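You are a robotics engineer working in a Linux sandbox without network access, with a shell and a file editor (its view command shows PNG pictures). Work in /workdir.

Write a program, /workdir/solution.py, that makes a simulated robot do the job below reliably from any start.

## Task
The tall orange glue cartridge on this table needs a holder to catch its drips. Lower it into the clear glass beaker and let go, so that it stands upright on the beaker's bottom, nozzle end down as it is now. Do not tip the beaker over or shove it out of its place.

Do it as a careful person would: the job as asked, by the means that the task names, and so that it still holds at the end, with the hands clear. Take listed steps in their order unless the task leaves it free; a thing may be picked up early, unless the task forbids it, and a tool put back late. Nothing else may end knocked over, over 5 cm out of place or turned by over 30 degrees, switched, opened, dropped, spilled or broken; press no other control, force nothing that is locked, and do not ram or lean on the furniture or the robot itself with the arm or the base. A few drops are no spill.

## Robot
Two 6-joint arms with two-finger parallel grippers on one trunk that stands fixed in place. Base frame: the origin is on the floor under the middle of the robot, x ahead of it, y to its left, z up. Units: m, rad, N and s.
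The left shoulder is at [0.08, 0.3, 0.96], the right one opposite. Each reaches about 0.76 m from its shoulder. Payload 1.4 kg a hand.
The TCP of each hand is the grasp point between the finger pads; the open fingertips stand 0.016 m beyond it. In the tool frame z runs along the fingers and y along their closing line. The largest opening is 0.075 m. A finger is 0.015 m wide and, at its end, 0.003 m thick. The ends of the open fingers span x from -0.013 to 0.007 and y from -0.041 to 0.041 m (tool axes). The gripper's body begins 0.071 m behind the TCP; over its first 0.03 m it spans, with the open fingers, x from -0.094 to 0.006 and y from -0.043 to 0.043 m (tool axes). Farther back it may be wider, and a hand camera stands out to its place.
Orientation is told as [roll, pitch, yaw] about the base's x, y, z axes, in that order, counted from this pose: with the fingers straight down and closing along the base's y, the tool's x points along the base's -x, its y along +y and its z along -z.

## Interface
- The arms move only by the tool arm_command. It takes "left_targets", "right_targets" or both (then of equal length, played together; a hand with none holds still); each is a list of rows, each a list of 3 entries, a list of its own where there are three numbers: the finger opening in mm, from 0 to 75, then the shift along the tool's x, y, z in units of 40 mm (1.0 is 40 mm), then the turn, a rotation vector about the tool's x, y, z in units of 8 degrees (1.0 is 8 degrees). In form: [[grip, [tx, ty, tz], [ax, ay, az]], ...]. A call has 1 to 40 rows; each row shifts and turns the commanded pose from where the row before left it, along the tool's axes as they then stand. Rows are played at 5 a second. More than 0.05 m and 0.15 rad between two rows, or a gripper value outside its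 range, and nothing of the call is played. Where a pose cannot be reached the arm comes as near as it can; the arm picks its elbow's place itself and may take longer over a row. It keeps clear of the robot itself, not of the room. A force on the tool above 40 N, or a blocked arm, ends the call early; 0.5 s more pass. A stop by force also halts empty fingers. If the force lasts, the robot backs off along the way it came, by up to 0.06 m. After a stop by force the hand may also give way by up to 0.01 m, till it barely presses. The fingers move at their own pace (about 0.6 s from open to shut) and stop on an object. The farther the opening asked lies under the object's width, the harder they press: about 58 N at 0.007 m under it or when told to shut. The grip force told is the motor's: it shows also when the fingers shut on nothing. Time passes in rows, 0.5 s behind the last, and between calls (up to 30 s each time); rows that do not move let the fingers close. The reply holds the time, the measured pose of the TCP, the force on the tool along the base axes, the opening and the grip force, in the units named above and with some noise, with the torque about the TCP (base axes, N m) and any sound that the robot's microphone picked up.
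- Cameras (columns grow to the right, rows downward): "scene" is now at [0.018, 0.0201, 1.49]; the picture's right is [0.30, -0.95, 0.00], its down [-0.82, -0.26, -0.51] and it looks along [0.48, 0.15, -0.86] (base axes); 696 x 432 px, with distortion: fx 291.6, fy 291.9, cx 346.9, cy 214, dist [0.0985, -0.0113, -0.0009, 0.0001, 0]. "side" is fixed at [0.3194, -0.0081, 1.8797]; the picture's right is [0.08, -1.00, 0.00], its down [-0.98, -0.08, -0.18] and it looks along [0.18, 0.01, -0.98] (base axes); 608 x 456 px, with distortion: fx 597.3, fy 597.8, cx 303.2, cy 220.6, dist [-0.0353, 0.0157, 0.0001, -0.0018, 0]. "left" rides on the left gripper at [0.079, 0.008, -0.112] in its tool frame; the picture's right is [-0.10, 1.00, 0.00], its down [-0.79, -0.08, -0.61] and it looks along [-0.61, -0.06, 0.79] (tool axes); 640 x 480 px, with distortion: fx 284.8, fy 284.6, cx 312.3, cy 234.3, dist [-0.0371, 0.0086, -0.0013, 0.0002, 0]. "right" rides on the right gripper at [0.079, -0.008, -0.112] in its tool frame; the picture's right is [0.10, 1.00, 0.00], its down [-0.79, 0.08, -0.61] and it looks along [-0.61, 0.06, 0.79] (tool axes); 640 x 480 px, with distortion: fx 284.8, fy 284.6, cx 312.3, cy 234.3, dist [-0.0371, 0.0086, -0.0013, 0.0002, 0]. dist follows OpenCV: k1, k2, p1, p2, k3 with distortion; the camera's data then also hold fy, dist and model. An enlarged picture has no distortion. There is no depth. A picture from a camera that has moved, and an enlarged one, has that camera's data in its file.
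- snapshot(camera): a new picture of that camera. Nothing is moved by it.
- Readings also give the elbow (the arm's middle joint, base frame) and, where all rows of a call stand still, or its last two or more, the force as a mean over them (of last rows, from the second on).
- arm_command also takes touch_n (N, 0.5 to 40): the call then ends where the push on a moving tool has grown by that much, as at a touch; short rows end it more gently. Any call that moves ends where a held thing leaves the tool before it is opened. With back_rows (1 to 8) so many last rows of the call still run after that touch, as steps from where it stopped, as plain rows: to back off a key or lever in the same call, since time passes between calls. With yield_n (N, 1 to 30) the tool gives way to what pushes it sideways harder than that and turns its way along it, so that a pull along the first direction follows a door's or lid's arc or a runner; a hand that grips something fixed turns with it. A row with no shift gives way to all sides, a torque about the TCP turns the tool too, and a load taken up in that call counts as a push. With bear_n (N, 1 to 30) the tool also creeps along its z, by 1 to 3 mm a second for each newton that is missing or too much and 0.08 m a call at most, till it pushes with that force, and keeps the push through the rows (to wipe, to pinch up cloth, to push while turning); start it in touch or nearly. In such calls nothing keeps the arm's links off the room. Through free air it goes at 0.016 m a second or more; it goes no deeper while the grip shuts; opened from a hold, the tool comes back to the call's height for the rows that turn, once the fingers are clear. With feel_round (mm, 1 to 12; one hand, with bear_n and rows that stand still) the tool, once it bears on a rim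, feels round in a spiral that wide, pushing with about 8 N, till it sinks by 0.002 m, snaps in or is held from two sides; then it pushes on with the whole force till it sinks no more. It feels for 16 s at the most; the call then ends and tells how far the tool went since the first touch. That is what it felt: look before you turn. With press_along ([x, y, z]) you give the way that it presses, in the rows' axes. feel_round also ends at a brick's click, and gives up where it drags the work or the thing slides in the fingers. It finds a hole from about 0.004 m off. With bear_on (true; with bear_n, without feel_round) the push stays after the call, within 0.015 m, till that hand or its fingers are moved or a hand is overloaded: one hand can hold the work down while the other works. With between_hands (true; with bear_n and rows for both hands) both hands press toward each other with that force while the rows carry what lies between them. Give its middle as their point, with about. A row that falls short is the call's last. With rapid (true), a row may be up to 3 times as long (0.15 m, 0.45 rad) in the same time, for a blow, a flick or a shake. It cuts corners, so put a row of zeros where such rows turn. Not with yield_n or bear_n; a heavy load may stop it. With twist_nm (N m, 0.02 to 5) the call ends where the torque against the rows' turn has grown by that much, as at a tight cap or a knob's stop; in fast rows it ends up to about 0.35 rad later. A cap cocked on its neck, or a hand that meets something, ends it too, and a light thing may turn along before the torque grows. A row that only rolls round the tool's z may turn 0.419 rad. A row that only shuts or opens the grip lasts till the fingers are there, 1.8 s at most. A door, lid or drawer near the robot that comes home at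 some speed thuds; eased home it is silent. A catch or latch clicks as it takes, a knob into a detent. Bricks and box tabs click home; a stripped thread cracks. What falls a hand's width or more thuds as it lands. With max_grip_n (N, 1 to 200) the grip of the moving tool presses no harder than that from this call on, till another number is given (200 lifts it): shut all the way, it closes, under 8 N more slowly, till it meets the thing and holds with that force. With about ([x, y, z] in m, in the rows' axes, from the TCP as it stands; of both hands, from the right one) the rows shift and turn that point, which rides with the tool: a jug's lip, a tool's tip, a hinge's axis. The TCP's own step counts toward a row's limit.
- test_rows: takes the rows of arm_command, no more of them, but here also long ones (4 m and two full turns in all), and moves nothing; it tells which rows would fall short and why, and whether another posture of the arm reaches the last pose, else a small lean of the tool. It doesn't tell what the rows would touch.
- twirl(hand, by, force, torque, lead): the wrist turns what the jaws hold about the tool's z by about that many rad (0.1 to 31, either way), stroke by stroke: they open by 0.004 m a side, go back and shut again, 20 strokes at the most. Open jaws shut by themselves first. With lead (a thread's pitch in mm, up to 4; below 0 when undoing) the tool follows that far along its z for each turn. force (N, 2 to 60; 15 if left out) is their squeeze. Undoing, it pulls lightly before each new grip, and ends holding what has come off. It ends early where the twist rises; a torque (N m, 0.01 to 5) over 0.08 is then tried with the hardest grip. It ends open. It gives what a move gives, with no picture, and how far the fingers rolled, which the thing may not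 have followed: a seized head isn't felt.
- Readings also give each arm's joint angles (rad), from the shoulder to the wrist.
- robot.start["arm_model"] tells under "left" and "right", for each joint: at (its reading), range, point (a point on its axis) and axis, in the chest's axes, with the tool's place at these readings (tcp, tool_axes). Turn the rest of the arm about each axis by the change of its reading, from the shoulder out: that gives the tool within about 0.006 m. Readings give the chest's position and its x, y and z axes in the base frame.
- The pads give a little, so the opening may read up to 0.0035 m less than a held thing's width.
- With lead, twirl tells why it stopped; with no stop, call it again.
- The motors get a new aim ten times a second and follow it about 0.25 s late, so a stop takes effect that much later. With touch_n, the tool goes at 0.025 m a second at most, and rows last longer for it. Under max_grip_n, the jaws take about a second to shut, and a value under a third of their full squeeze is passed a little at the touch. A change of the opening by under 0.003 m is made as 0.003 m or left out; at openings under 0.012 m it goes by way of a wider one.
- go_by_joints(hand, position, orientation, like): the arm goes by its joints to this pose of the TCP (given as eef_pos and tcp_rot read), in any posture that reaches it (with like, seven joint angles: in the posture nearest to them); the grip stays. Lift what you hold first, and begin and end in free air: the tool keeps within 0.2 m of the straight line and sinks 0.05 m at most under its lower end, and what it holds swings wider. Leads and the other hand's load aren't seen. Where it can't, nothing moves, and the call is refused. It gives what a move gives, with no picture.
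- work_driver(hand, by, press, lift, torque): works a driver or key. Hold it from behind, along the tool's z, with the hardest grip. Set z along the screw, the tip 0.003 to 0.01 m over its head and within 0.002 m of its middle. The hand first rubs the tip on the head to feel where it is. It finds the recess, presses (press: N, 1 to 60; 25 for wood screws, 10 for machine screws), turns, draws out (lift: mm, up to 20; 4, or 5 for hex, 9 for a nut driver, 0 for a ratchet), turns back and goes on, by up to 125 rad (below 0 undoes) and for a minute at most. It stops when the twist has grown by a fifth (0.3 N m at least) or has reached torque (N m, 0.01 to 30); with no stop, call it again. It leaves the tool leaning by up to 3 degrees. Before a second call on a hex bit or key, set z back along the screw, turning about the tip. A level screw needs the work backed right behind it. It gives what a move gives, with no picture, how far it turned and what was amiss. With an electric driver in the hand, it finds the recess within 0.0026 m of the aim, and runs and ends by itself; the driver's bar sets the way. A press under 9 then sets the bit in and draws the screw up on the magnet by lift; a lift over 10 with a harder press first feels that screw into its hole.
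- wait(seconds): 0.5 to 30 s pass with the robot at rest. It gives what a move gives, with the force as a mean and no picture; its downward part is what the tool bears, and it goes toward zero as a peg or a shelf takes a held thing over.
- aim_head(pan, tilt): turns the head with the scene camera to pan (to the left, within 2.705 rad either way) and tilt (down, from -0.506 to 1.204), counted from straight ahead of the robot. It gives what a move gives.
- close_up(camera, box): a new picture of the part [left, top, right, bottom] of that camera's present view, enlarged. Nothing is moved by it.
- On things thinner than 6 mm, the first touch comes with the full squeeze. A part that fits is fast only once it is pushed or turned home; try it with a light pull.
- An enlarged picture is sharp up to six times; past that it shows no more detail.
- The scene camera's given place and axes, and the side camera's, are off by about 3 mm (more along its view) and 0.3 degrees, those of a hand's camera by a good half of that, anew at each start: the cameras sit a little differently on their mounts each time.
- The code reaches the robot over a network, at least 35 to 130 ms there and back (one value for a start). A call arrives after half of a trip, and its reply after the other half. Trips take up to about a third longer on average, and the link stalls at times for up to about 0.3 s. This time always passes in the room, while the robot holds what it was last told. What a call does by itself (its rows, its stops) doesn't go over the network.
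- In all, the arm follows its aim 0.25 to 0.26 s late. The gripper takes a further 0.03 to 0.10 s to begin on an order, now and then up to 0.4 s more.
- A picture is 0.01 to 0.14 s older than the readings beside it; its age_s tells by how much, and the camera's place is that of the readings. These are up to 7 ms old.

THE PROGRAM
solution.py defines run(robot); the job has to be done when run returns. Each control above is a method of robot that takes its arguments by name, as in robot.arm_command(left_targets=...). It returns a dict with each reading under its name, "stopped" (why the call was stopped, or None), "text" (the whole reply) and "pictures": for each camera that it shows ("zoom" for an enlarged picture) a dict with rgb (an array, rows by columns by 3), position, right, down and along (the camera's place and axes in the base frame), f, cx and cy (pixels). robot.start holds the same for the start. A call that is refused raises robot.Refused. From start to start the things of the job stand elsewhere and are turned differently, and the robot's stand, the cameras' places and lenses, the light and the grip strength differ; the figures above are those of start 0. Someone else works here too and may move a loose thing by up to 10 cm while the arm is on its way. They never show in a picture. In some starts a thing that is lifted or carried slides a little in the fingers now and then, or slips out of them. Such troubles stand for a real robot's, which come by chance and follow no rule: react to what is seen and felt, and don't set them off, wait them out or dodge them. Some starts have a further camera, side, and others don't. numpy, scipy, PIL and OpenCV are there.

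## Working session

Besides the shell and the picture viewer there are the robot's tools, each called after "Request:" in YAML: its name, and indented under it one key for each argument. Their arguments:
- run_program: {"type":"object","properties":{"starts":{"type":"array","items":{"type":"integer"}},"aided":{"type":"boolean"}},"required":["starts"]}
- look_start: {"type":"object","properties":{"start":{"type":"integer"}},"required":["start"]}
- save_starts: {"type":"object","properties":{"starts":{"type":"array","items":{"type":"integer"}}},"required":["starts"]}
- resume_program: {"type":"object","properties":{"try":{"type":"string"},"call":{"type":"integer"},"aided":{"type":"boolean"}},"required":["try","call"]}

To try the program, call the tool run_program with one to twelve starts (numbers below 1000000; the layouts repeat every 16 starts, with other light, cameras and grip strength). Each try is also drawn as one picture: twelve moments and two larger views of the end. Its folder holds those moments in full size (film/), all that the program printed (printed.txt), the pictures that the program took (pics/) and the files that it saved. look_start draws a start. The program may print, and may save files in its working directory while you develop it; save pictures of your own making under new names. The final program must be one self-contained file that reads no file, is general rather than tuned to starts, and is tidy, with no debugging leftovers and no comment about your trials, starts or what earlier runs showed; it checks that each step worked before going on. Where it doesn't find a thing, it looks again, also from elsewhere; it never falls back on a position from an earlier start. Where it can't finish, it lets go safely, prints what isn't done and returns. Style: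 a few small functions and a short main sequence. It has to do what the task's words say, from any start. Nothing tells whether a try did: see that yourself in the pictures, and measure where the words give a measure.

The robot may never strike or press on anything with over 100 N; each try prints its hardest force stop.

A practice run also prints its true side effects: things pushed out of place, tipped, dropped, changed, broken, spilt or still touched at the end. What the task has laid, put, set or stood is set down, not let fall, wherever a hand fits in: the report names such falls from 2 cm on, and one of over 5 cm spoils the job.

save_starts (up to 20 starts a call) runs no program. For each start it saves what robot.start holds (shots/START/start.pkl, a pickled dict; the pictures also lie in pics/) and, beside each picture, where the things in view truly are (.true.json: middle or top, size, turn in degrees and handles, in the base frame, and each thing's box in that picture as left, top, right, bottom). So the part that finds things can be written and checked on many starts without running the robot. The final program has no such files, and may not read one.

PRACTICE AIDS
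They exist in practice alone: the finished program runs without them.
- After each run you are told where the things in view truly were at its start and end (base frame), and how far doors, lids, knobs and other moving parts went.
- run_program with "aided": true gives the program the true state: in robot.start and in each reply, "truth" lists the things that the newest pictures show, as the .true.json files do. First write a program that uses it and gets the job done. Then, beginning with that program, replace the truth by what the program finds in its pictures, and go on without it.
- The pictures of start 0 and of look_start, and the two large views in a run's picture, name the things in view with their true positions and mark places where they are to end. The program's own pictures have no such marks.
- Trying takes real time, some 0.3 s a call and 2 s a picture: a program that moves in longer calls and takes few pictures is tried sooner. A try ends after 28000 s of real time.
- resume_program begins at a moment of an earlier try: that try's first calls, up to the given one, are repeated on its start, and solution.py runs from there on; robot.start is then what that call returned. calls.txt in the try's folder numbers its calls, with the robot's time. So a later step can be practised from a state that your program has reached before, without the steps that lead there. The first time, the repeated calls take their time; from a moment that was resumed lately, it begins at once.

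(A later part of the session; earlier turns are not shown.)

View /workdir/tmp/a.png

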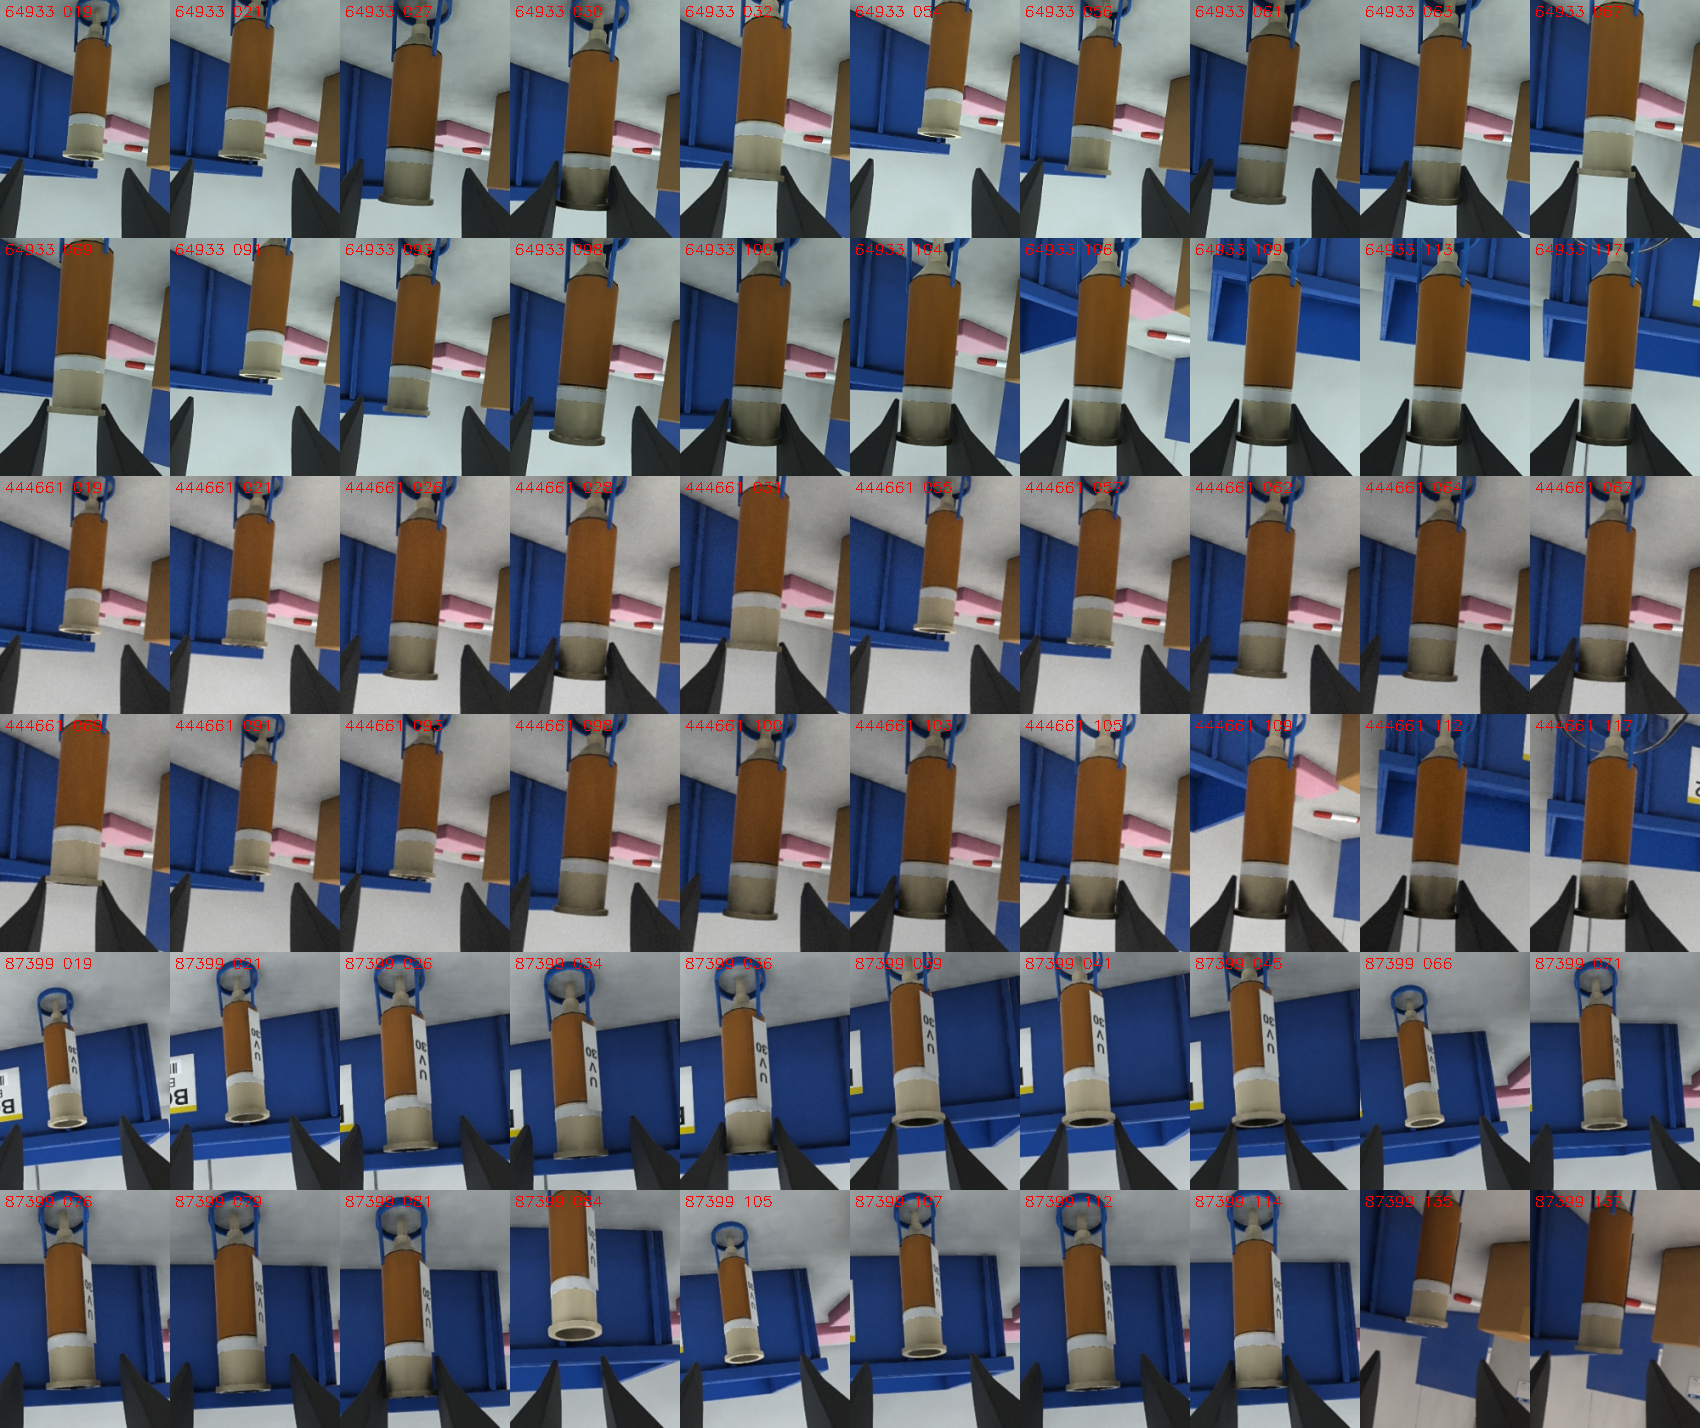

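View /workdir/tmp/b.png

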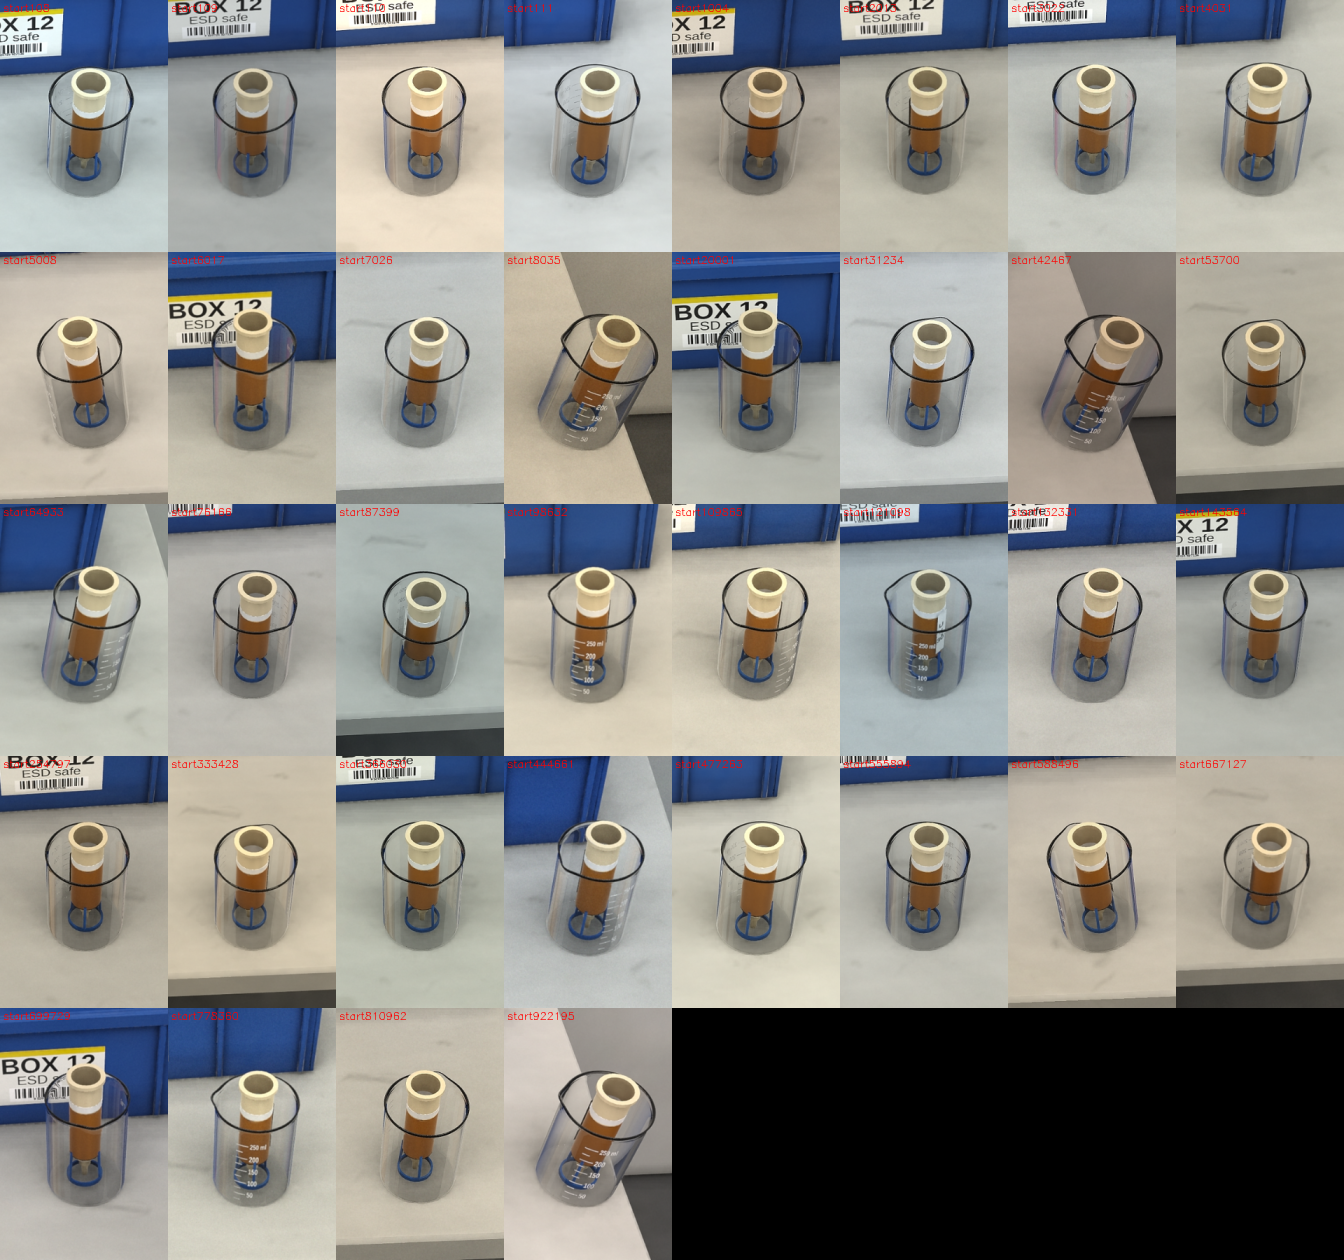

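```bash
cd /workdir && md5sum solution.py runs/01[5-8]_*/solution.py | cut -d' ' -f1 | sort | uniq -c; echo trouble $(grep -l Trouble runs/01[5-8]_*/printed.txt | wc -l) dropped $(grep -l "left the tool" runs/01[5-8]_*/printed.txt | wc -l); cat runs/01[5-8]_*/printed.txt | sed 's/row [0-9]//; s/left\b arm\|right arm/arm/; s/(.* hand)//' | sort | uniq -c; sed -n '/^def run/,$p' solution.py
```

```text
     49 8b5e39c0432986b8eb538bca63c666cb
trouble 12 dropped 9
     48 Done: the cartridge stands upright in the beaker.
     10 Trouble: the arm was stopped: stopped in  : the held thing left the tool; the commanded pose is now the measured one.
      8 Trouble: the cartridge has slid down in the fingers.
def run(robot):
    head, arms, hold = Head(robot), [Arm(robot, side) for side in SHOULDER], None
    for attempts_left in range(ATTEMPTS, -1, -1):
        try:
            clear_hands(arms, hold)
            scene = survey(head, arms)
            if distance(scene.cartridge, scene.beaker) < RIM_R and angle(scene.axis, UP) < 0.1:
                print("Done: the cartridge stands upright in the beaker.")
                return
            if attempts_left:
                hold = pick_up(head, arms, scene)
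                lift(hold)
                if not lower(hold, centre_over_beaker(head, hold, scene), GLASS_FLOOR):
                    raise Trouble("the cartridge stopped short of the beaker's bottom")
                let_go(hold.arm)
        except (Trouble, robot.Refused) as trouble:
            print(f"Trouble: {trouble}.")
    print("Not done: the cartridge does not stand upright in the beaker.")
```

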